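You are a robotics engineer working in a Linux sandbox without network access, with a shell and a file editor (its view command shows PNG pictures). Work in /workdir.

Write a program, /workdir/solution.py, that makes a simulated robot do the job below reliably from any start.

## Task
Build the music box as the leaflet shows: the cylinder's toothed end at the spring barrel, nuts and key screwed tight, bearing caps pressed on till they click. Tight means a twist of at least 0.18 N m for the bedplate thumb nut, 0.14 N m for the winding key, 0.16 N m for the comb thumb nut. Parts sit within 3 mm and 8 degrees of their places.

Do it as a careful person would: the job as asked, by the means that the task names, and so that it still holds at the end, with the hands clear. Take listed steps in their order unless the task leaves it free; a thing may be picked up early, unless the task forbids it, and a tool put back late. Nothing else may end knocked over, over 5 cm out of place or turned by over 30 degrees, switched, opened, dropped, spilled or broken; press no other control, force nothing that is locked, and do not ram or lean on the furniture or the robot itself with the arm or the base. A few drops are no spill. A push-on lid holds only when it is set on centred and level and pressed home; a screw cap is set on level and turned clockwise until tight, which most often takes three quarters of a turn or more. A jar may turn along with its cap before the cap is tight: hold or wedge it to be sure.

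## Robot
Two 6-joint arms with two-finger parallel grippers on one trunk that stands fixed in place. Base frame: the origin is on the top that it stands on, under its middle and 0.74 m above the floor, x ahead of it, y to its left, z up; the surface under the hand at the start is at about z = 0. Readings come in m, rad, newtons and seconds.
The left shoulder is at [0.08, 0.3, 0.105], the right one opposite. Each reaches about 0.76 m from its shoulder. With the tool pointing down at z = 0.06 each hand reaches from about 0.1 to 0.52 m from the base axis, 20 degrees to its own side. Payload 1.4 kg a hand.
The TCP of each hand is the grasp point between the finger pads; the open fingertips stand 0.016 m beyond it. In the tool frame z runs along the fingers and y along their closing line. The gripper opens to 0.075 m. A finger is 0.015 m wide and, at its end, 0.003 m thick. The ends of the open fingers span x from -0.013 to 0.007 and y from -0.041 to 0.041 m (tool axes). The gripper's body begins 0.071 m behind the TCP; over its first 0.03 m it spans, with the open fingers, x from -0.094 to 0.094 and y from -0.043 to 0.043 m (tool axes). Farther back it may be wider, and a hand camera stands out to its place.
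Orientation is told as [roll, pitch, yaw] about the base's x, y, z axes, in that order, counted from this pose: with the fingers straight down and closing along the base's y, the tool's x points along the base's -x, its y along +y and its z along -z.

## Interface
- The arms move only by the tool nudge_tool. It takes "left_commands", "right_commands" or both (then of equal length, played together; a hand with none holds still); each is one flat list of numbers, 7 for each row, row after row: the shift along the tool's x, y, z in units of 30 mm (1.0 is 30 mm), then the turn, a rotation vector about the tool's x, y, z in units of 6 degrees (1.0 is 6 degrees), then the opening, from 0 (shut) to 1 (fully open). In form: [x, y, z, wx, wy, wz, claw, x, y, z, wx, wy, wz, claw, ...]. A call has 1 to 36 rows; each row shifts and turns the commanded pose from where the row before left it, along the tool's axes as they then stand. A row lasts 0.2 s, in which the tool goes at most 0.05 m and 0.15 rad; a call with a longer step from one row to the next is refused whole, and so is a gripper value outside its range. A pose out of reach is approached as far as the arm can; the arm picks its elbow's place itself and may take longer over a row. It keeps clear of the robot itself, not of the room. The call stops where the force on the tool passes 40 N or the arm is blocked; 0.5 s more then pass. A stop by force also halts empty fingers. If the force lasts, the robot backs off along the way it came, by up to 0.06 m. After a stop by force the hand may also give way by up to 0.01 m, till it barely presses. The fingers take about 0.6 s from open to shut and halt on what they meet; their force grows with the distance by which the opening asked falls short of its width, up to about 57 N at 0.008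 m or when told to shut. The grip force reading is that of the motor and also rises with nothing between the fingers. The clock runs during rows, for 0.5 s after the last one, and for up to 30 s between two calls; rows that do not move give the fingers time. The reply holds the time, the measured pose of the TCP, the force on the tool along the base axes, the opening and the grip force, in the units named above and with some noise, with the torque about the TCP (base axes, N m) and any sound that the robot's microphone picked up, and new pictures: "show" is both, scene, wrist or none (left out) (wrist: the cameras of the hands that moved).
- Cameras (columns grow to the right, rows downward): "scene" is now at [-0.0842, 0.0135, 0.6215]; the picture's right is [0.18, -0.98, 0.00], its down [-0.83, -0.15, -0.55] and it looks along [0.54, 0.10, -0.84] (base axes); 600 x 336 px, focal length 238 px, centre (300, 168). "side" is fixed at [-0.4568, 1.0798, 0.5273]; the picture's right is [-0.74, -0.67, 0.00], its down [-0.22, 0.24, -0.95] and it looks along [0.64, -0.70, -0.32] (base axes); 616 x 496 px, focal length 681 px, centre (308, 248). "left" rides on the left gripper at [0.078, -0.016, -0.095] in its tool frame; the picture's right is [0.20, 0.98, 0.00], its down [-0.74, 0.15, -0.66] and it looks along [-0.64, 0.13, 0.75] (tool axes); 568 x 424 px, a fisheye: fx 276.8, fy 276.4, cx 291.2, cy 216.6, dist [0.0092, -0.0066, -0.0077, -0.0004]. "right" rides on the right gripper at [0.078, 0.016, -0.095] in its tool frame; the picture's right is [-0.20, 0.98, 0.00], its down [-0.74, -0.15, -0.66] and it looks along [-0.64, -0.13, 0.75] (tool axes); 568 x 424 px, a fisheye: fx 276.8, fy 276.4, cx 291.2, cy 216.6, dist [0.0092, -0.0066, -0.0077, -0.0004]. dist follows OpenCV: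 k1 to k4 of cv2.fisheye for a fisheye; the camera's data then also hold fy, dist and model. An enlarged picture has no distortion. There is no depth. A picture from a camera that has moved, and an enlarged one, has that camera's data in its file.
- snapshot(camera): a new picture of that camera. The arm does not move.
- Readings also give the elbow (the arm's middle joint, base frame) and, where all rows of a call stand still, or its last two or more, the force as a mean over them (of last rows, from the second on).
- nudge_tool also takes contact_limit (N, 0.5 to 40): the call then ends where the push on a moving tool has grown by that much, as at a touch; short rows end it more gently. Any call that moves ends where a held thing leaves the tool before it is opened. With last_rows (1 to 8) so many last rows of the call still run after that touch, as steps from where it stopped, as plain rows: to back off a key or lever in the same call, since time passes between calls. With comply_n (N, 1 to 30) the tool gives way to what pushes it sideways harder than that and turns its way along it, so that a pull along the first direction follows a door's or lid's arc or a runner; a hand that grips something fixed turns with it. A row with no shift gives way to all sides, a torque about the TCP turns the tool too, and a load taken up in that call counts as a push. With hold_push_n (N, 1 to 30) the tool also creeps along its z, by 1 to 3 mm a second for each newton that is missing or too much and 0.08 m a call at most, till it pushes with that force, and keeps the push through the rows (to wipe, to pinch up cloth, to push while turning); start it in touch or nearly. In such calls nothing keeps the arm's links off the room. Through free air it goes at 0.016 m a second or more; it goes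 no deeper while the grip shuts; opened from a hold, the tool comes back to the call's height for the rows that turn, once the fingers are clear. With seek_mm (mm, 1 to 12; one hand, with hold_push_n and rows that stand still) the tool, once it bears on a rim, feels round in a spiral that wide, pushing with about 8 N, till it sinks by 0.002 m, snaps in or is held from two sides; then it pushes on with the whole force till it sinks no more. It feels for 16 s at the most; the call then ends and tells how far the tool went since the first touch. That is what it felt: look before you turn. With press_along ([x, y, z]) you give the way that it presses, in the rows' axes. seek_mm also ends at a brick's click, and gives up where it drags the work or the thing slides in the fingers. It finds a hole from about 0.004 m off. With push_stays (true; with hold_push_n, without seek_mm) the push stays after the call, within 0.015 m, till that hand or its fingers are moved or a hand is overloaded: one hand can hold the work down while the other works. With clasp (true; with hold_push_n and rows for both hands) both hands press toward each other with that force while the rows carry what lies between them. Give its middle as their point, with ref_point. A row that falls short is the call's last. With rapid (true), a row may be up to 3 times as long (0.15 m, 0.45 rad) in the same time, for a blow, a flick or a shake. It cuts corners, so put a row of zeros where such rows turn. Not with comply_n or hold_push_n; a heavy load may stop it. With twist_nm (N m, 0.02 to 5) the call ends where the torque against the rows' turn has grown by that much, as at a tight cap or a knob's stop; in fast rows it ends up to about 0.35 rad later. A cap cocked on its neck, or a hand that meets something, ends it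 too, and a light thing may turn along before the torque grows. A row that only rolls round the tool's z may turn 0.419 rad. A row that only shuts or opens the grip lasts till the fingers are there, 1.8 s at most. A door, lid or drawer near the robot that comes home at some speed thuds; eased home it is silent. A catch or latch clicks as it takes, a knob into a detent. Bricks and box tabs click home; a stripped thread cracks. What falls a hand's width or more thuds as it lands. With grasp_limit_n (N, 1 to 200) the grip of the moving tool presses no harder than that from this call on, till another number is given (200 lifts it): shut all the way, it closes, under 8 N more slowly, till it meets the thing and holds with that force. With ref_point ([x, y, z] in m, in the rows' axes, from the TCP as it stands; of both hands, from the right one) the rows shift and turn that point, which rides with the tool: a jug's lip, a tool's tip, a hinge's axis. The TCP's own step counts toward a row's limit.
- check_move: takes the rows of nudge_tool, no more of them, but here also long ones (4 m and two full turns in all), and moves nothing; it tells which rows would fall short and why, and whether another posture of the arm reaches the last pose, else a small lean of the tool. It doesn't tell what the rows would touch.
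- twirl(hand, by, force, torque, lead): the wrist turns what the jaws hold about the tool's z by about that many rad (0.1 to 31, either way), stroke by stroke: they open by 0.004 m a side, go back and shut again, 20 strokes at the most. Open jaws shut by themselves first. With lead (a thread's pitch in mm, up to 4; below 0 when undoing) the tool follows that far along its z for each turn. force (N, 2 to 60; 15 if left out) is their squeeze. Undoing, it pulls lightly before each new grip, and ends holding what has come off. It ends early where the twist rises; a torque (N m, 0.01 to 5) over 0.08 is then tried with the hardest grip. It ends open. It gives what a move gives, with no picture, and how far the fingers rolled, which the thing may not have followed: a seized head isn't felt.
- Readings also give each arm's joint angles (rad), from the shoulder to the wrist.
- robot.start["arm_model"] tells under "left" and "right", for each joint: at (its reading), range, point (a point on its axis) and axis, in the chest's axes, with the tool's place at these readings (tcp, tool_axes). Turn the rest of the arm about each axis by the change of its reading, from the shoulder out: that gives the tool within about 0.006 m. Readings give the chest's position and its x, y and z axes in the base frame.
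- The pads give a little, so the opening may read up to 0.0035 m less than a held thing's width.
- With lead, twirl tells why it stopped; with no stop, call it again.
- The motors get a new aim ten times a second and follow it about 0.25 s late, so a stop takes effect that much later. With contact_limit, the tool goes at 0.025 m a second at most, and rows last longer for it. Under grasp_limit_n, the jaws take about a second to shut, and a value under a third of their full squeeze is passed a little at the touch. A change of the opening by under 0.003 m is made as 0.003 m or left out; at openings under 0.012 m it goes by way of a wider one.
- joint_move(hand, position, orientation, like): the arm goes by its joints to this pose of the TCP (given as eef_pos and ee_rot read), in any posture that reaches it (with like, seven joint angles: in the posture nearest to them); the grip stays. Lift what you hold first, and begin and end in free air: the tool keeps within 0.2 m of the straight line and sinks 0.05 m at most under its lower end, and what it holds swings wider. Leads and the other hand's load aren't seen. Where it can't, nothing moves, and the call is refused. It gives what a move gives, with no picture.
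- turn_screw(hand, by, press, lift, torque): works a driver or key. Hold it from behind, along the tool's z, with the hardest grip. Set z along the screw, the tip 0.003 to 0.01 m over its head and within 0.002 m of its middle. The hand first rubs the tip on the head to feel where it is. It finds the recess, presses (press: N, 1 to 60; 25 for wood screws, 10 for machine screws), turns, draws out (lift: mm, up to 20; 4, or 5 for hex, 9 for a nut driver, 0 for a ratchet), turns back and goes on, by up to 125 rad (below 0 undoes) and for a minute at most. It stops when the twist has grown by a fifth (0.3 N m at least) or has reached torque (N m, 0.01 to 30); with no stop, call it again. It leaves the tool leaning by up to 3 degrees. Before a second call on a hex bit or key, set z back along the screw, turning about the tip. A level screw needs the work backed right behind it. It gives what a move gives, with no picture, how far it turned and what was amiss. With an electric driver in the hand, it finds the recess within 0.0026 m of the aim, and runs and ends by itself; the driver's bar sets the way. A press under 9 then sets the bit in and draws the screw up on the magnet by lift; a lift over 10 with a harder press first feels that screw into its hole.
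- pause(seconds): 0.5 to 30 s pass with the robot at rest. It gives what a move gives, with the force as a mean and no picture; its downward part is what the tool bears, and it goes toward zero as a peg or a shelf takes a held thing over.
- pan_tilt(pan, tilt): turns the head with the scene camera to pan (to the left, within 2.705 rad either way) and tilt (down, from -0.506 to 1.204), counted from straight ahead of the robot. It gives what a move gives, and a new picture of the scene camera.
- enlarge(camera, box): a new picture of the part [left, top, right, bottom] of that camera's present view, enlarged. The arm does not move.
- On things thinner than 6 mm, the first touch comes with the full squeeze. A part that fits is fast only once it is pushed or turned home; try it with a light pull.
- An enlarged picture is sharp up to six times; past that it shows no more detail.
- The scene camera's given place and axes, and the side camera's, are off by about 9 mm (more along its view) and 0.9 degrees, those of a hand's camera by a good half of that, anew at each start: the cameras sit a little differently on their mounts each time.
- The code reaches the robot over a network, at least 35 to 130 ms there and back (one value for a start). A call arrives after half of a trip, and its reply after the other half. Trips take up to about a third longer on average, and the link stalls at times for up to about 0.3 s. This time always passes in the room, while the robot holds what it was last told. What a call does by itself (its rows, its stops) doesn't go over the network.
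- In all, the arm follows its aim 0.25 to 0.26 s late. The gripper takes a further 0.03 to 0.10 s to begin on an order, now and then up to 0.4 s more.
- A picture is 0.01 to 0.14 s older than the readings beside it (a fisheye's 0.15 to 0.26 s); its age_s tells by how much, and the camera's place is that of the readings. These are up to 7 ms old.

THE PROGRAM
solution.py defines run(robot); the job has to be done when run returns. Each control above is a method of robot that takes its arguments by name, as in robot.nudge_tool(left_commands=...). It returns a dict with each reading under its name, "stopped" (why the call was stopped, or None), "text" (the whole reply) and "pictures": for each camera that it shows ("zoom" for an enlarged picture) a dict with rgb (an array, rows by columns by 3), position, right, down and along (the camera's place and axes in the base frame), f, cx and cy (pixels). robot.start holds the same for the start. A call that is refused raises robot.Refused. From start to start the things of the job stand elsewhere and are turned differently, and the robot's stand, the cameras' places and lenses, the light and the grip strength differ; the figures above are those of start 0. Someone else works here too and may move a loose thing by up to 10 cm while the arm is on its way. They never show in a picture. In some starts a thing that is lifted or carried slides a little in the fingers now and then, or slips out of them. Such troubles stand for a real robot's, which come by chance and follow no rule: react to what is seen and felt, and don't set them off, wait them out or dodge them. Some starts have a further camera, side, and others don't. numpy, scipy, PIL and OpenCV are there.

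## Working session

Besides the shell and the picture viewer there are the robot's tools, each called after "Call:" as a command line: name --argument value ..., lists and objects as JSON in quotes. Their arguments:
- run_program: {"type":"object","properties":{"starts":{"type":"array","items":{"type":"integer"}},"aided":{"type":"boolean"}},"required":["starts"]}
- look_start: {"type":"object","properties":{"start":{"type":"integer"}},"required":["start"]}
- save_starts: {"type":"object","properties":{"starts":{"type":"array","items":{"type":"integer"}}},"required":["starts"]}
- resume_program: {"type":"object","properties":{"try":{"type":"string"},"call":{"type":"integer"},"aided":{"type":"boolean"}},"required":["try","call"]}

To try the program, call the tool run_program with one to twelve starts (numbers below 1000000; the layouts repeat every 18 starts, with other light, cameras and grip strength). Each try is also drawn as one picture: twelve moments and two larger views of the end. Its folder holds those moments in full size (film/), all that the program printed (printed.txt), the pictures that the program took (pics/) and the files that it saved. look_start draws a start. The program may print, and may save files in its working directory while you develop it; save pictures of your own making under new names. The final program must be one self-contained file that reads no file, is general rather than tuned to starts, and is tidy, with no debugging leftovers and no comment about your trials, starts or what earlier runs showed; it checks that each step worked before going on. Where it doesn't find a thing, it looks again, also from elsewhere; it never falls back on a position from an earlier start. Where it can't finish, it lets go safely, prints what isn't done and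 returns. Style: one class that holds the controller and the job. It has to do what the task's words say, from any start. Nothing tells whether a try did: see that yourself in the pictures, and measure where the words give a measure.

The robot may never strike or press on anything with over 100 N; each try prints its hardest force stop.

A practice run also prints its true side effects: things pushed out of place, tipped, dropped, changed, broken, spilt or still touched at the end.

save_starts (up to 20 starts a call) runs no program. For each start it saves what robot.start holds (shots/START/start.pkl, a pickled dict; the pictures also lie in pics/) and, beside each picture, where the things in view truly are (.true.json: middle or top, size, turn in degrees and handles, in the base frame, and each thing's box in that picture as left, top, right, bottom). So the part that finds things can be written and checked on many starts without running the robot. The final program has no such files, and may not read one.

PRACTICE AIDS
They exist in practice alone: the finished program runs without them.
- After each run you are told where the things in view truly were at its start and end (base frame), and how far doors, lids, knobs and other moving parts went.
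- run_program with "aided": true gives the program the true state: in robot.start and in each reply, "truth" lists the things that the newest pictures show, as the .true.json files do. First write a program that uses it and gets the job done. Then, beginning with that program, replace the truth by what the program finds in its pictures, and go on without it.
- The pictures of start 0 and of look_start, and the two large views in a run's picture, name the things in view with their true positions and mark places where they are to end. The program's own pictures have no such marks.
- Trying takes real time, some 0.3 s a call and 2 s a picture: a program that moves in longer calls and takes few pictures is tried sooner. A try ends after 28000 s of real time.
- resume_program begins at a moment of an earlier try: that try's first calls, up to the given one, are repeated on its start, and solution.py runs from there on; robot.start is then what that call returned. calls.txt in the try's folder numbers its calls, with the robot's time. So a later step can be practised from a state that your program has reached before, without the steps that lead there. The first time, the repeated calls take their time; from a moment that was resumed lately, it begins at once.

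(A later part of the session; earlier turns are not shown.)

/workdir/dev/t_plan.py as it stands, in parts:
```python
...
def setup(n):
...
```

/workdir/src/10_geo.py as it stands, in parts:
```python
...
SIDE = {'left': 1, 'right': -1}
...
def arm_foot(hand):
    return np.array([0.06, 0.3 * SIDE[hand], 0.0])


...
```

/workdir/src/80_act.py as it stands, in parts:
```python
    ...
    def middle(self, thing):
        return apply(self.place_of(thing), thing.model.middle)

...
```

```bash
cd /workdir && cat src/20_shapes.py && cat dev/harness.py dev/x_full.py dev/replay.py dev/brief.py
```

```text
# ---------------------------------------------------------------------------------------------------- shapes
# A shape has convex solids, as rows of planes, and samples along its edges. A sample holds its place, its direction,
# the normals of its two faces, the radius of its rounding, its weights as an outline and as a crease, and how much
# brightness counts beside colour. A sample on a turned surface has no faces: it holds its place on the axis, the axis,
# the slope of the surface and the radius, and finds its own place for each view.


def shape(edges=(), solids=()):
    return Record(edges=np.vstack([np.zeros((0, 16)), *edges]), solids=list(solids))


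def join(*pieces):
    return shape([piece.edges for piece in pieces], [solid for piece in pieces for solid in piece.solids])


def placed(piece, M):
    edges, R, p = piece.edges.copy(), M[:3, :3], M[:3, 3]
    faced = edges[:, 6:9].any(1)
    edges[:, 0:3], edges[:, 3:6] = apply(M, edges[:, 0:3]), edges[:, 3:6] @ R.T
    edges[faced, 6:12] = (edges[faced, 6:12].reshape(-1, 3) @ R.T).reshape(-1, 6)
    return shape([edges], [np.c_[s[:, :3] @ R.T, s[:, 3] + s[:, :3] @ R.T @ p] for s in piece.solids])


def samples(points, along, face, other_face, rounding, outline, crease, luma=1.0):
    columns = [points * MM, along, face, other_face, np.multiply(rounding, MM), outline, crease, luma]
    return np.hstack([np.broadcast_to(c, (len(points), k)) for c, k in zip(columns, (3, 3, 3, 3, 1, 1, 1, 1))])


def hull(points):
    planes = np.unique(ConvexHull(np.array(points) * MM).equations.round(6), axis=0)
    return shape(solids=[planes * [1, 1, 1, -1]])


def line(start, end, face, other_face, outline=1.0, crease=0.0, rounding=0.0, count=6):
    start, end = np.array(start, float), np.array(end, float)
    points = start + np.outer((np.arange(count) + 0.5) / count, end - start)
    return shape([samples(points, unit(end - start), unit(np.array(face)), unit(np.array(other_face)),
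                          rounding, outline, crease)])


def box(low, high, counts=(0, 0, 0), rounding=0.0, outline=1.0, crease=0.0, foot=1.0):
    low, high = np.array(low, float), np.array(high, float)
    middle, half = (low + high) / 2, (high - low) / 2 - rounding
    pieces = [shape(solids=[np.c_[np.vstack([AXES, -AXES]), (np.r_[high, -low] - 0.3 * rounding) * MM]])]
    for a, first, second in itertools.product(range(3), (1, -1), (1, -1)):
        face, other_face = first * AXES[(a + 1) % 3], second * AXES[(a + 2) % 3]
        centre, reach = middle + (face + other_face) * half, AXES[a] * half
        weight = outline * (foot if (face + other_face)[2] < 0 else 1.0)
        if counts[a]:
            pieces.append(line(centre - reach, centre + reach, face, other_face, weight, crease, rounding, counts[a]))
    return join(*pieces)


def rim(radius, z, count=24, rounding=0.0, outline=1.0, crease=1.0, up=1, hole=False):
    """The round edge of a face that looks up or down."""
    out = np.array([heading(a) for a in (np.arange(count) + 0.5) * 2 * np.pi / count])
    side = -1 if hole else 1
    points = out * (radius - side * rounding) + Z * (z - up * rounding)
    return shape([samples(points, np.cross(Z, out), Z * up, out * side, rounding, outline, crease)])


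def lathe(*profile):
    """The round edges of a turned part. Its profile runs from the underside out, up and in again; each point is a
    radius, a height, and, for an edge, its weights as an outline and as a crease."""
    edges = []
    for before, (radius, z, outline, crease), after in zip(profile, profile[1:], profile[2:]):
        count = int(8.5 + 2 * radius)
        out = np.array([heading(a) for a in (np.arange(count) + 0.5) * 2 * np.pi / count])
        faces = [unit(out * (b[1] - a[1]) - Z * (b[0] - a[0])) for a, b in ((before, (radius, z)), ((radius, z), after))]
        if outline or crease:
            edges.append(samples(out * radius + Z * z, np.cross(Z, out), *faces, 0, outline, crease))
    return shape(edges)


def turned(profile, count=4, outline=1.0, luma=1.0):
    """A convex solid of revolution about z from its (radius, z) profile, listed upward."""
    edges = []
    for ((r0, z0), (r1, z1)), side in itertools.product(zip(profile, profile[1:]), (1, -1)):
        share = (np.arange(count) + 0.5) / max(count, 1)
        edges.append(samples(np.outer(z0 + (z1 - z0) * share, Z), Z, 0, [(r0 - r1) / (z1 - z0), side, 0],
                             (r0 + (r1 - r0) * share)[:, None], outline, 0, luma))
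    ring = [heading(a) for a in np.arange(10) * np.pi / 5]
    return shape(edges, hull([r * out + Z * z for r, z in profile for out in ring]).solids)


def rod(radius, z0, z1, count=4, outline=1.0, luma=1.0):
    return turned([(radius, z0), (radius, z1)], count, outline, luma)


def outline_of(piece, eye):
    """Where the samples lie as seen from eye, their directions, their outward normals and their weights."""
    E = piece.edges
    points, along, face, other_face = E[:, 0:3].copy(), E[:, 3:6].copy(), E[:, 6:9], E[:, 9:12]
    sight = eye - points
    view = unit(sight)
    front, other_front = (face * view).sum(1) > 0, (other_face * view).sum(1) > 0
    across = np.cross(along, view)
    normal = unit(across) * np.where(((face + other_face) * across).sum(1) < 0, -1, 1)[:, None]
    crease = front & other_front
    normal[crease] = unit(face + other_face)[crease]
    weight = np.where(crease, E[:, 14], E[:, 13]) * (front | other_front) * (np.linalg.norm(across, axis=1) > 0.2)
    smooth = ~face.any(1)
    points[~smooth] += normal[~smooth] * E[~smooth, 12:13]
    axis, slope, side, radius = along[smooth], E[smooth, 9], E[smooth, 10], E[smooth, 12]
    rise = (sight[smooth] * axis).sum(1)
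    flat = sight[smooth] - axis * rise[:, None]
    cosine = np.clip((radius - slope * rise) / (np.linalg.norm(flat, axis=1) + 1e-9), -1, 1)
    sine = side * np.sqrt(1 - cosine ** 2)
    out = unit(flat) * cosine[:, None] + np.cross(axis, unit(flat)) * sine[:, None]
    points[smooth] += out * radius[:, None]
    normal[smooth] = unit(out + axis * slope[:, None])
    along[smooth] = unit(np.cross(normal[smooth], eye - points[smooth]))
    weight[smooth] = E[smooth, 13] * (np.abs(cosine) < 0.995)
    return points, along, normal, weight


def hidden(solids, points, eye, margin):
    """Which points have a solid, grown by margin, between them and the eye."""
    out, sight = np.zeros(len(points), bool), eye - points
    for solid in solids:
        rate = sight @ solid[:, :3].T
        share = (solid[:, 3] + margin - points @ solid[:, :3].T) / np.where(np.abs(rate) < 1e-12, 1e-12, rate)
        out |= np.where(rate < 0, share, 0).max(1).clip(0, None) < np.where(rate < 0, 1, share).min(1).clip(None, 1)
    return out


def clearance(solids, points):
    """About how far each point lies outside the solids."""
    out = np.full(points.shape[:-1], 1.0)
    for solid in solids:
        out = np.minimum(out, (points @ solid[:, :3].T - solid[:, 3]).max(-1))
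    return out




# ======== dev harness ========
import pickle, sys, time, json, os
np.set_printoptions(precision=2, suppress=True, linewidth=200)
LOG = []; TXT = open('trace.txt', 'w'); NOW = Record(n=0, tag='', t0=time.time(), truth={})
def note(*a): print('[%d]' % NOW.n, *a, file=TXT, flush=True)
USUAL = ('clock', 'left_', 'right_', 'left joints', 'right joints', 'chest', 'head pan', 'truth')
def nm(t): return '%s#%d' % t.name if t else 'fingers'
class Dev(MusicBoxBuilder):
    def __init__(self, robot):
        pickle.dump(robot.start, open('start.pkl', 'wb')); super().__init__(robot)
    def call(self, name, **kw):
        t = time.time(); r = super().call(name, **kw); NOW.n += 1
        e = {a: b for a, b in r.items() if a not in ('pictures',)}
        e.update(name=name, tag=NOW.tag, kw={a: b for a, b in kw.items() if 'commands' not in a}, n=NOW.n, pics={}, real=time.time() - t,
                 rows=max([len(b) // 7 for a, b in kw.items() if 'commands' in a] + [0]))
        for c, p in r.get('pictures', {}).items():
            e['pics'][c] = {a: b for a, b in p.items() if a != 'rgb'}; e['pics'][c]['file'] = 'p%04d_%s.png' % (NOW.n, c)
            cv2.imwrite(e['pics'][c]['file'], p['rgb'][..., ::-1])
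        if r.get('pictures'): self.snap(e)
        e['tool'] = {h: self.tool(a) for h, a in self.arms.items()}; e['aim'] = {h: a.aim for h, a in self.arms.items()}
        if r.get('truth'): NOW.truth = r['truth']
        if name not in ('enlarge', 'snapshot'):
            for l in r['text'].split('\n'):
                if l.strip() and not l.startswith(USUAL) and 'picture' not in l: note('TEXT', l[:300])
        LOG.append(e); return r
    def snap(self, e):
        e['cam'] = {eye.name: self.camera(eye) for eye in (self.head, *self.arms.values())}
        e['mount'] = {h: self.mount(a) for h, a in self.arms.items()}
        e['things'] = {t.name: (t.state, self.place_of(t)) for t in self.things if t.state != 'lost'}
    def search_fit(self, *a):
        self._fit = super().search_fit(*a); return self._fit
    def learn(self, eye, thing, fit, noise):
        seen = self.expect(eye, thing)[0]; super().learn(eye, thing, fit, noise); self._fit = fit
        LOG[-1].setdefault('fits', []).append((eye.name, thing.name if thing else None, fit.pose, fit.share)); self.snap(LOG[-1])
        d = gap(seen, fit.pose); R = (self.camera(eye) @ seen)[:3, :3]
        note('  see', eye.name[0], nm(thing), '%.2f n%d s%.1f' % (fit.share, fit.count, getattr(fit, 'surprise', 0)), (np.r_[R @ d[:3], R @ d[3:]] * 1e3).round(1))
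    def measure(self, eye, thing, *a, **k):
        ok = super().measure(eye, thing, *a, **k)
        if not ok: note('  MISS', eye.name, nm(thing), 'share %.2f n %d' % (self._fit.share, self._fit.count))
        return ok
    def note_found(self, eye, thing, fit):
        super().note_found(eye, thing, fit); note('FOUND', eye.name, nm(thing), '%.2f' % fit.quality, self.middle(thing)[:2] * 100)
    def recheck(self, eye):
        a = self.lost(); super().recheck(eye)
        for t in self.lost():
            if not any(t is x for x in a): note('GONE', eye.name, nm(t))
    def travel(self, arm, goal, *a, **k):
        r = super().travel(arm, goal, *a, **k)
        if not r: note('TRAVEL FAILED', arm.name, goal[:3, 3] * 100)
        return r
    def settle(self, arm, goal, *a, **k):
        n = NOW.n; r = super().settle(arm, goal, *a, **k); G = self.tool(arm)
        note('  settle %d calls %.1f' % (NOW.n - n, r), ((G[:3, 3] - goal[:3, 3]) * 1e3).round(1)); return r
    def choose(self, step):
        t = time.time(); thing, carries = super().choose(step)
        note('plan', nm(thing), (self.middle(thing) * 100).round(0), '%.1fs' % (time.time() - t), *['%s lean %.0f -> %s;' % (c.arm.name, np.degrees(np.arccos(np.clip(-(c.goal @ c.grip.pose)[2, 2], -1, 1))), c.goal[:3, 3]) for c in carries]); return thing, carries
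    def lower(self, arm, step, v):
        seat = self.seat_pose(step, v); a = self.offset(arm, seat) * 1e3; r = super().lower(arm, step, v); note('lower', r, a.round(1), '->', (self.offset(arm, seat) * 1e3).round(1), self.force(arm)[:3]); return r
    def do(self, step):
        k = [i for i, x in enumerate(self.steps) if x is step][0]
        if step.done: return
        (os.getcwd() != '/tmp/rp') and self.save('before %d %s' % (k, step.kind)); NOW.tag = step.kind; super().do(step); note('DONE', k, step.kind)
    def advance(self, step):
        note('ADVANCE', step.kind, 'clock %.0f' % self.reading['clock']); return super().advance(step)
    def survey(self):
        if self.base.state == 'lost': super().survey()
        note('SURVEY lost', [nm(t) for t in self.lost()], 'base', self.place_of(self.base)[:3, 3] * 1e3)
        for h in SIDE: note('errors', *[(self.error(h, k) * 1e3).round(0) for k in ('joints', 'foot', 'mount')])
    def set_down(self, arm, step):
        note('set down', nm(arm.held)); super().set_down(arm, step)
    def inspect(self, step):
        r = super().inspect(step); note('INSPECT', r, step.thing.state); return r
    def screw(self, step):
        r = super().screw(step); note('SCREW', r, 'rise %.2f' % (step.rise * 1e3)); return r
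    def failed(self, arm, G):
        import traceback; note('FAILED', [(f.name, f.lineno) for f in traceback.extract_stack()[-3:-1]]); return super().failed(arm, G)
    def line_up(self, *a):
        r = super().line_up(*a); note('line_up', r); return r
    def bear(self, arm, f, seat):
        r = super().bear(arm, f, seat); note('  bear %.0f: %.1f' % (f, r * 1e3), self.force(arm)[:3]); return r
    def sits(self, arm, step, *a):
        r = super().sits(arm, step, *a); th = step.thing; M = inv(self.place_of(th.host)) @ self.place_of(th); note('sits', r, ((M - step.seat)[:3, 3] * 1e3).round(2), (M[:2, 2] * 1e3).round(0)); return r
    def roll(self, arm, *a, **k):
        r = super().roll(arm, *a, **k)
        if arm.opening == 0: note('  roll', r, 'tz %.2f' % self.twist(arm))
        return r
    def take(self, thing, c):
        r = super().take(thing, c); note('took', r, self.width(c.arm), self.force(c.arm)[:3]); return r
    def save(self, name=None):
        pickle.dump(LOG, open('log.pkl', 'wb'))
        if name:
            note('CHECKPOINT', name, 'clock', self.reading['clock'], 'real %.0f' % (time.time() - NOW.t0))
            d = {k: v for k, v in vars(self).items() if k not in ('robot', '_fit', 'reading')}
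            keep = [(e, e.view) for e in (self.head, *self.arms.values())]
            for e, _ in keep: e.view = None
            pickle.dump(d, open('state_%d.pkl' % NOW.n, 'wb'))
            for e, v in keep: e.view = v
    @classmethod
    def resume(cls, robot, run, n):
        s = cls.__new__(cls); vars(s).update(pickle.load(open('/workdir/runs/%s/state_%d.pkl' % (run, n), 'rb'))); s.robot, s.reading = robot, robot.start; NOW.n = n; pickle.dump(robot.start, open('start.pkl', 'wb'))
        for old, fresh in zip(s.things, make_things()):
            vars(old).update({k: v for k, v in vars(fresh).items() if k not in ('state', 'home', 'host')})
        for old, fresh in zip(s.steps, make_steps()): vars(old).update({k: v for k, v in vars(fresh).items() if k not in ('thing', 'rise', 'done') or k not in vars(old)})
        for a in s.arms.values(): vars(a).setdefault('push', 0.0)
        vars(s).setdefault('snapped', False); vars(s).setdefault('synced', None)
        return s
    def force(self, arm): return np.r_[self.reading[arm.name + '_wrist_force'], self.reading[arm.name + '_torque']]
def truth_pose(t, thing):
    R = turn(Z * np.radians(t['yaw'])) @ thing.rests[0][:3, :3]
    P = thing.model.points; return pose(R, np.array(t['centre']) - R @ ((P.min(0) + P.max(0)) / 2))
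NAMES = {'spring barrel': 'barrel', 'pinned cylinder': 'cylinder', 'steel comb': 'comb', 'governor fan': 'fan', 'bedplate thumb nut': 'bedplate nut', 'winding key': 'key', 'bearing cap': 'cap', 'comb thumb nut': 'comb nut'}
def use_truth(s, truth, sig=0.002):
    for t in truth:
        th = next(x for x in s.things if x.kind == NAMES.get(t['name'], t['name']) and x.state == 'lost'); s.put(th, truth_pose(t, th), sig, 0.02)
def run(robot):
    s = Dev(robot)
    try: s.build()
    except Exception:
        import traceback; note('CRASH', traceback.format_exc()); raise
    finally: s.save('end')
"""exec'd helper: Replay(run) feeds logged replies to the present solution.py (open loop)."""
import sys,os,pickle,json,glob
os.makedirs('/tmp/rp',exist_ok=True); os.chdir('/tmp/rp'); sys.path.insert(0,'/workdir/dev')
exec(compile(open('/workdir/solution.py').read(),'solution.py','exec'))
from mont import montage
class Diverged(Exception): pass
class Replay:
    class Refused(Exception): pass
    def __init__(s,run,start=None,stop=10**9):
        s.dir=sorted(glob.glob('/workdir/runs/%s*'%run))[0]; s.log=pickle.load(open(s.dir+'/log.pkl','rb')); s.k=0; s.stop=stop
        if start is None: s.start=pickle.load(open(s.dir+'/start.pkl','rb'))
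        else:
            s.start=[e for e in s.log if e['n']<=start and 'left_eef_pos' in e][-1]; s.k=[e['n'] for e in s.log].index(start)+1
    def reply(s,e):
        return dict(e,pictures={c:dict(p,rgb=cv2.imread(s.dir+'/'+p['file'])[...,::-1].copy()) for c,p in e['pics'].items()})
    def __getattr__(s,name):
        def call(**kw):
            e=s.log[s.k]; s.k+=1
            if e['name']!=name or e['n']>s.stop: raise Diverged('%d: %s vs logged %s'%(e['n'],name,e['name']))
            return s.reply(e)
        return call
def draw(view,items,cover=(),sc=1,crop=None):
    im=cv2.resize(np.ascontiguousarray(view.rgb[...,::-1]),None,fx=sc,fy=sc,interpolation=cv2.INTER_CUBIC); allp=[]
    for k,(piece,M) in enumerate(items):
        S=visible_edges(piece,M,view,cover); col=[(0,0,255),(255,255,0),(255,0,255),(0,255,255)][k%4]; allp.append(S.pixels*sc)
        for (u,v),n in zip(S.pixels*sc-0.5,S.across): cv2.line(im,(int(16*(u-n[1]*1.5)),int(16*(v+n[0]*1.5))),(int(16*(u+n[1]*1.5)),int(16*(v-n[0]*1.5))),col,1,cv2.LINE_AA,4)
    if crop and len(allp[0]):
        c=(allp[0].min(0)+allp[0].max(0))/2; im=cv2.getRectSubPix(im,(crop,crop),(float(round(c[0]))+.5,float(round(c[1]))+.5))
    return im
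"""brief.py RUNPREFIX : one line per run with the notable events"""
import sys,glob,re
for r in sorted(glob.glob('/workdir/runs/%s*'%sys.argv[1])):
    try: L=open(r+'/trace.txt').read().split('\n')
    except OSError: continue
    out=[]; t0=0; ev=[]; name='survey'
    for l in L:
        m=re.match(r'\[(\d+)\] CHECKPOINT (?:before )?(.*) clock ([\d.]+)',l)
        if m:
            t=float(m[3])
            if ev or t-t0>200: out.append('%s %.0fs: %s'%(name,t-t0,' '.join(ev[:12])+(' ..%d'%len(ev) if len(ev)>12 else '')))
            name,t0,ev='%s@%s'%(m[2],m[1]),t,[]; continue
        n=re.match(r'\[(\d+)\]',l); n=n[1] if n else ''
        for pat,w in (('MISS (\w)\w+ ([\w ]+)#\d+ share ([\d.]+)',r'miss:\2:\3'),('\] FAILED.*\(\'(\w+)\', \d+\)\]',r'FAIL:\1'),('lower False','catch'),('sits (False|None)',r'sits\1'),('line_up False','nolineup'),
                      ('INSPECT (\w+)',r'insp\1'),('SCREW False','SCREWFALSE'),('heard: (?!snap)(.*)',r'HEARD:\1'),('left the tool','LEFT'),('TEXT stopped(?!.*(twist|torque|left the tool))','STOP'),('out of reach','reach'),('GONE \w+ ([\w ]+)',r'gone:\1'),('CRASH','CRASH'),('set down','relay')):
            m=re.search(pat,l)
            if m and not (name=='survey' and w[:4] in ('miss','gone')): ev.append(m.expand(w).replace(' ','_')+'@'+n)
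    print(r.split('/')[-1],'%.0fs'%t0,name if not name.startswith('end') else ''); [print('   ',o) for o in out]
```

View /workdir/start0/pics/000_scene.png

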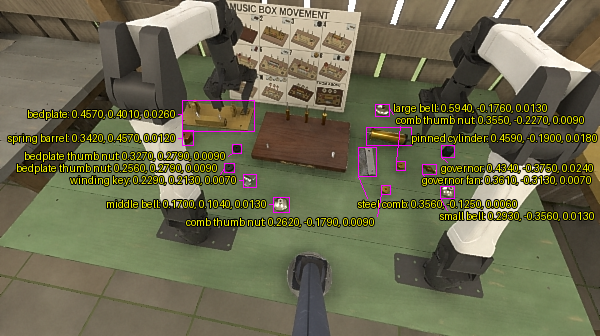

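```bash
cd /workdir && cat dev/slips.py && python3 -W ignore dev/slips.py 04 2>&1 | tail -30; ls runs | tail -20; du -sh runs; df -h /workdir | tail -1
```

```text
import sys,glob,pickle,numpy as np
np.set_printoptions(precision=3,suppress=True)
for p in sys.argv[1:]:
  for r in sorted(glob.glob('/workdir/runs/%s*'%p)):
    try: L=[e for e in pickle.load(open(r+'/log.pkl','rb')) if 'left_eef_pos' in e]
    except OSError: continue
    for i,e in enumerate(L):
        if 'left the tool' in e['text']:
            h='left' if '(left hand)' in e['text'] else 'right'
            j=max(k for k in range(i) if L[k][h+'_finger_force']>8 and L[k-1][h+'_finger_force']<=8)
            print(r[-12:],e['n'],e['tag'],h,'gripped at',L[j]['tool'][h][:3,3],'+%.1fs'%(e['clock']-L[j]['clock']),'calls',i-j,'moved',e['tool'][h][:3,3]-L[j]['tool'][h][:3,3],'row',e['text'].split('stopped in row')[1][:3],'of',e['rows'],'w %.3f'%e[h+'_grip_width'],'thud' if 'thud' in e['text']+L[i+1]['text'] else '')
041_start200 703 barrel left gripped at [0.36  0.696 0.021] +4.6s calls 2 moved [-0.006 -0.009  0.067] row  5  of 24 w 0.000 
041_start200 954 key left gripped at [0.124 0.467 0.019] +7.3s calls 3 moved [0.021 0.013 0.049] row  6  of 28 w 0.000 
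042_start216 209 bedplate nut left gripped at [0.329 0.281 0.022] +5.4s calls 2 moved [-0.003  0.     0.088] row  7  of 36 w 0.000 
042_start217 621 governor right gripped at [ 0.406 -0.501  0.027] +6.6s calls 2 moved [-0.002  0.287  0.045] row  16 of 19 w 0.000 
042_start219 552 comb nut left gripped at [ 0.299 -0.051  0.025] +4.9s calls 2 moved [-0.005  0.008  0.096] row  5  of 25 w 0.000 
042_start220 994 middle bell left gripped at [0.202 0.141 0.033] +5.7s calls 2 moved [ 0.004 -0.001  0.14 ] row  6  of 24 w 0.000 
038_start112
038_start113
038_start114
038_start115
038_start116
039_start116
040_start109
041_start200
041_start207
041_start211
042_start216
042_start217
042_start219
042_start220
042_start221
042_start222
042_start224
042_start226
042_start228
042_start230
6.2G	runs
/dev/vda        252G  8.4G   73G  11% /
```

```bash
cd /workdir && cat dev/t_plan.py dev/t_why.py dev/show.py dev/ed.py dev/build.py; ls runs/042_start216 | grep -v '^p0\|^p1\|state' 
```

```text
import sys,os,pickle,json,glob,time; os.makedirs('/tmp/rp',exist_ok=True); os.chdir('/tmp/rp'); exec(open('/workdir/dev/t_head.py').read().split("if __name__")[0])
class R: pass
def setup(n):
    r=R(); r.start=pickle.load(open('/workdir/shots/%d/start.pkl'%n,'rb')); s=MusicBoxBuilder(r)
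    f='/workdir/shots/%d/base.pkl'%n
    if not os.path.exists(f):
        s.head.view=make_view(r.start['pictures']['scene']); s.lost=lambda: []; s.scan(s.head); B=s.place_of(s.base)
        pickle.dump(B,open(f,'wb')); s=MusicBoxBuilder(r)
    B=pickle.load(open(f,'rb')); s.put(s.base,at(*(B[:2,3]/MM),6,np.arctan2(B[1,0],B[0,0])),0.01,0.02)
    s.leaflet=pickle.load(open(f.replace('base','leaflet'),'rb')); s.table_map=1.0*((TABLE[...,0]>0)&(TABLE[...,0]<0.68)&(TABLE[...,1]>-0.55)&(TABLE[...,1]<0.85))
    use_truth(s,truth_of('start%d'%n)); return s
def lean(G): return np.degrees(np.arccos(np.clip(-G[2,2],-1,1)))
if __name__=='__main__':
  for n in map(int,sys.argv[1:]):
    s=setup(n); o=[]; t=time.time()
    for st in s.steps:
        things=[x for x in s.things if x.kind==st.kind and x.state=='loose']
        if not things: o.append(st.kind+' UNKNOWN'); continue
        plans=[(*s.plan(st,x),x) for x in things]
        if min(p[0] for p in plans)>10: plans=[(*s.plan(st,x,s.free_places(x)),x) for x in things]
        cost,c,th=min(plans,key=lambda p:p[0]); p=s.middle(th)
        s.put(th,shifted(st.seat,Z*st.stop*bool(st.torque)),0.001,0.01,s.first(st.host))
        w='%s %s%.0f'%(st.kind.replace('bedplate nut','Bn').replace('comb nut','Cn').replace(' bell','')[:4],''.join(x.arm.name[0] for x in c),cost)
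        if cost>22: w=w.upper()+'(%.2f,%.2f)'%tuple(p[:2])
        if st.torque: w+='/%.1f'%(0.1*max(len(s.arc(a,th))-1 for a in s.arms.values()))
        s.put(th,st.seat,0.001,0.01,s.first(st.host)); o.append(w)
    print(n,'(%.2f,%.2f)'%tuple(s.place_of(s.base)[:2,3]),'%.0fs'%(time.time()-t),', '.join(o),flush=True)
import sys; exec(open('/workdir/dev/t_plan.py').read().split("if __name__=='__main__':\n  for n")[0])
for n in map(int,sys.argv[1:]):
    s=setup(n)
    for st in s.steps:
        things=[x for x in s.things if x.kind==st.kind and x.state=='loose']
        plans=[(*s.plan(st,x),x) for x in things]
        if min(p[0] for p in plans)>10: plans=[(*s.plan(st,x,s.free_places(x)),x) for x in things]
        cost,c,th=min(plans,key=lambda p:p[0])
        if cost>22:
            M=resting(th,s.place_of(th))@th.likes; G=[g.pose for g in th.grips]
            e0=s.effort(G,M,[]); e=s.effort(G,M,[lambda G: G @ at(z=-35), lambda G: shifted(G, 0.012 * Z)])
            ok=[(l,h) for l,h in zip(*np.nonzero(np.isfinite(e)))]
            cr=[s.crowding(th,th.grips[h//2],M[l],False) for l,h in ok]
            print(n,th.kind,s.middle(th)[:2],'yaw %.0f'%np.degrees(np.arctan2(M[0,1,0],M[0,0,0])),'cost %.0f'%cost,'reach',np.isfinite(e0).sum(),'with approach',len(ok),'uncrowded',np.isfinite(cr).sum(),'relays',len(s.free_places(th)))
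        s.put(th,st.seat,0.001,0.01,s.first(st.host))
"""show.py run n1 n2 ... [-k kinds] : pictures of those calls with model overlays"""
from lib import *
run=sorted(glob.glob('/workdir/runs/%s*'%sys.argv[1]))[0]; log={e['n']:e for e in pickle.load(open(run+'/log.pkl','rb'))}; T={t.name:t for t in make_things()}; ims=[]; raw='-r' in sys.argv
size=int(os.environ.get('S',568))
for n in [int(a) for a in sys.argv[2:] if a.isdigit()]:
    e=log[n]
    for c in e['pics']:
        v=load(run,e,c); k=n
        while c=='zoom' and not [x for x in log[k]['pics'] if x!='zoom']: k-=1
        eye=e['kw']['camera'] if c=='zoom' else c
        if eye not in e['cam']: continue
        last=log[max(j for j in log if j<=n and 'left_eef_pos' in log[j])]
        items=[(T[a].model,inv(e['cam'][eye])@M) for a,(st,M) in e['things'].items()]
        cov=placed(hand_model(round(last[eye+'_grip_width']*1e3)),inv(e['mount'][eye])).solids[:-1] if eye in SIDE else []
        im=np.ascontiguousarray(v.rgb[...,::-1])
        for j,(p,M) in enumerate([] if raw else items):
            S=visible_edges(p,M,v,cov+[x for i,(q,N) in enumerate(items) if i!=j for x in placed(q,N).solids])
            for (u,w),d in zip(S.pixels-0.5,S.across): cv2.line(im,(int(16*(u-d[1]*1.5)),int(16*(w+d[0]*1.5))),(int(16*(u+d[1]*1.5)),int(16*(w-d[0]*1.5))),[(0,0,255),(255,255,0),(255,0,255),(0,255,255)][j%4],1,cv2.LINE_AA,4)
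        if eye in SIDE: im=np.ascontiguousarray(im[::-1,::-1])
        im=cv2.resize(im,None,fx=size/im.shape[1],fy=size/im.shape[1],interpolation=cv2.INTER_AREA)
        cv2.putText(im,str(n),(4,16),0,0.55,(255,255,255),2); ims.append(im)
cv2.imwrite('/workdir/dev/m1.png',montage(ims,int(os.environ.get('C',3))))
def sub(path, old, new):
    path='/workdir/src/'+path if not path.startswith(('src','dev','/')) else path
    s=open(path).read(); assert s.count(old)==1,(path,old,s.count(old)); open(path,'w').write(s.replace(old,new))
def between(path, a, b, new):
    path='/workdir/src/'+path if not path.startswith(('src','dev','/')) else path
    s=open(path).read(); i=s.index(a); j=s.index(b,i) if b else len(s); open(path,'w').write(s[:i]+new+s[j:])
import sys,glob
s=''.join(open(f).read().rstrip('\n')+('\n\n\n' if f[-12:] and int(f.split('/')[-1][:2])<50 else '\n\n') for f in sorted(glob.glob('/workdir/src/[0-9]*.py')))
if len(sys.argv)>1:
    if 'def run(' in s: s=s[:s.index('def run(')]
    s+=''.join(open('/workdir/dev/%s.py'%n).read()+'\n' for n in ('harness','probe',sys.argv[1]))
open('/workdir/solution.py','w').write(s.rstrip('\n')+'\n'); compile(s,'s','exec')
calls.txt
film
film.png
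log.pkl
pics
printed.txt
solution.py
start.pkl
trace.txt
```

```bash
cd /workdir && cat dev/t_head.py | head -30; cat > dev/f1.py <<'E'
exec(open('/workdir/dev/t_plan.py').read().split("if __name__=='__main__':\n  for n")[0])
im=np.full((1000,1500,3),255,np.uint8); P=lambda p:(int(850-p[1]*1000),int(850-p[0]*1000))
for h in SIDE:
    for r in (0.18,0.5,0.6): cv2.circle(im,P(arm_foot(h)),int(r*1000),(200,200,200),1)
rows=[]
for n in range(18):
    s=setup(n)
    for t in s.things:
        if t.state=='lost': print(n,'no truth',t.kind); continue
        m=s.middle(t); col={'base':(0,0,128),'bedplate':(0,128,255),'cylinder':(0,160,0),'comb':(255,0,0)}.get(t.kind,(0,0,0))
        cv2.putText(im,('%s%d'%(t.kind[:2],n)) if col!=(0,0,0) else '.',P(m),0,0.4,col,1 if col!=(0,0,0) else 3)
        rows.append((min(np.linalg.norm((m-arm_foot(h))[:2]) for h in SIDE),n,t.kind,m[:2].round(2)))
rows.sort(key=lambda r:r[0]); print(*rows[:8],sep='\n'); print(*rows[-12:],sep='\n')
cv2.imwrite('/workdir/dev/m1.png',im[150:950,50:1450])
E
python3 -W ignore dev/f1.py
```

```text
import sys,os,pickle,json,time,glob; os.makedirs('/tmp/rp',exist_ok=True); os.chdir('/tmp/rp'); sys.path.insert(0,'/workdir/dev'); from mont import montage
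exec(compile(open('/workdir/solution.py').read(),'solution.py','exec'))
class Head:
    class Refused(Exception): pass
    def __init__(s,d):
        s.d=d; s.start=pickle.load(open(d+'/start.pkl','rb')); s.log=pickle.load(open(d+'/log.pkl','rb')); s.pans=[e for e in s.log if e['name']=='pan_tilt']; s.k=0; s.zooms=0
    def pan_tilt(s,**k):
        e=s.pans[s.k]; s.k+=1; s.p=dict(e['pics']['scene']); s.p['rgb']=cv2.imread(s.d+'/'+s.p['file'])[...,::-1].copy()
        s.big=cv2.imread(s.d+'/mosaic_%d.jpg'%e['n'])[...,::-1].copy(); up=cv2.resize(s.p['rgb'],None,fx=6,fy=6,interpolation=cv2.INTER_CUBIC)
        for j in range(6):
            for i in range(6):
                sl=np.s_[j*336:(j+1)*336,i*600:(i+1)*600]
                if s.big[sl][20:-20,20:-20].max()<3: s.big[sl]=up[sl]
        return dict(e,pictures={'scene':s.p})
    def enlarge(s,camera,box):
        s.zooms+=1; l,t=(int(round(6*v)) for v in box[:2]); w=int(round(6*(box[2]-box[0]))); h=int(round(w*336/600)); l=min(l,3600-w); t=min(t,2016-h); k=600/w
        im=cv2.resize(s.big[t:t+h,l:l+w],(600,336),interpolation=cv2.INTER_AREA)
        return dict(text='',pictures={'zoom':dict(s.p,rgb=im,f=s.p['f']*6*k,cx=(s.p['cx']*6-l)*k,cy=(s.p['cy']*6-t)*k)})
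def truth_of(d):
    T={}
    for f in glob.glob('/workdir/shots/%d/pics/*.true.json'%(int(d.split('start')[-1])%18)):
        for t in json.load(open(f))['things']: T[(t['name'],tuple(t['centre']))]=dict(t,kind=NAMES.get(t['name'],t['name']))
    return list(T.values())
def check(s,T):
    out=[]
    for th in s.things[1:]:
        if th.state=='lost': out.append('LOST '+th.kind); continue
        m=s.middle(th); t=min([t for t in T if t['kind']==th.kind],key=lambda t:np.linalg.norm(m[:2]-t['centre'][:2])); e=np.linalg.norm(m[:2]-t['centre'][:2])
        R=truth_pose(t,th)[:3,:3]; sw=min(np.linalg.norm(turn_vector(R.T@s.place_of(th)[:3,:3]@L[:3,:3])) for L in th.likes)
        if e>0.04 or sw>0.35: out.append('WRONG %s %.0fmm %.0fdeg'%(th.kind,e*1e3,np.degrees(sw)))
(np.float64(0.08563293758829017), 0, 'cap', array([0.12, 0.36]))
(np.float64(0.09377632963600142), 8, 'governor', array([0.15, 0.26]))
(np.float64(0.09873196037757986), 14, 'key', array([0.16, 0.29]))
(np.float64(0.10182337649086286), 16, 'key', array([0.13, 0.37]))
(np.float64(0.11926860441876563), 16, 'governor', array([ 0.16, -0.24]))
(np.float64(0.11997082978791135), 3, 'large bell', array([0.17, 0.26]))
(np.float64(0.12445882853377659), 10, 'small bell', array([ 0.18, -0.32]))
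(np.float64(0.12941792766073795), 10, 'cap', array([0.15, 0.21]))
(np.float64(0.5500954462636463), 8, 'comb', array([ 0.54, -0.03]))
(np.float64(0.551881327823292), 10, 'comb', array([ 0.57, -0.52]))
(np.float64(0.5540658805593429), 1, 'cylinder', array([ 0.6 , -0.42]))
(np.float64(0.554274300324307), 3, 'bedplate', array([0.48, 0.66]))
(np.float64(0.5632832324861091), 2, 'cylinder', array([ 0.54, -0.  ]))
(np.float64(0.566083032778761), 9, 'cylinder', array([ 0.62, -0.34]))
(np.float64(0.566183715767241), 5, 'barrel', array([0.31, 0.81]))
(np.float64(0.5866660037875043), 15, 'bedplate', array([0.52, 0.66]))
(np.float64(0.588185344938141), 2, 'small bell', array([ 0.63, -0.15]))
(np.float64(0.5978503157145608), 6, 'cylinder', array([ 0.61, -0.06]))
(np.float64(0.6284345630214812), 4, 'cylinder', array([0.63, 0.03]))
(np.float64(0.6453107778427383), 3, 'middle bell', array([ 0.66, -0.06]))
```

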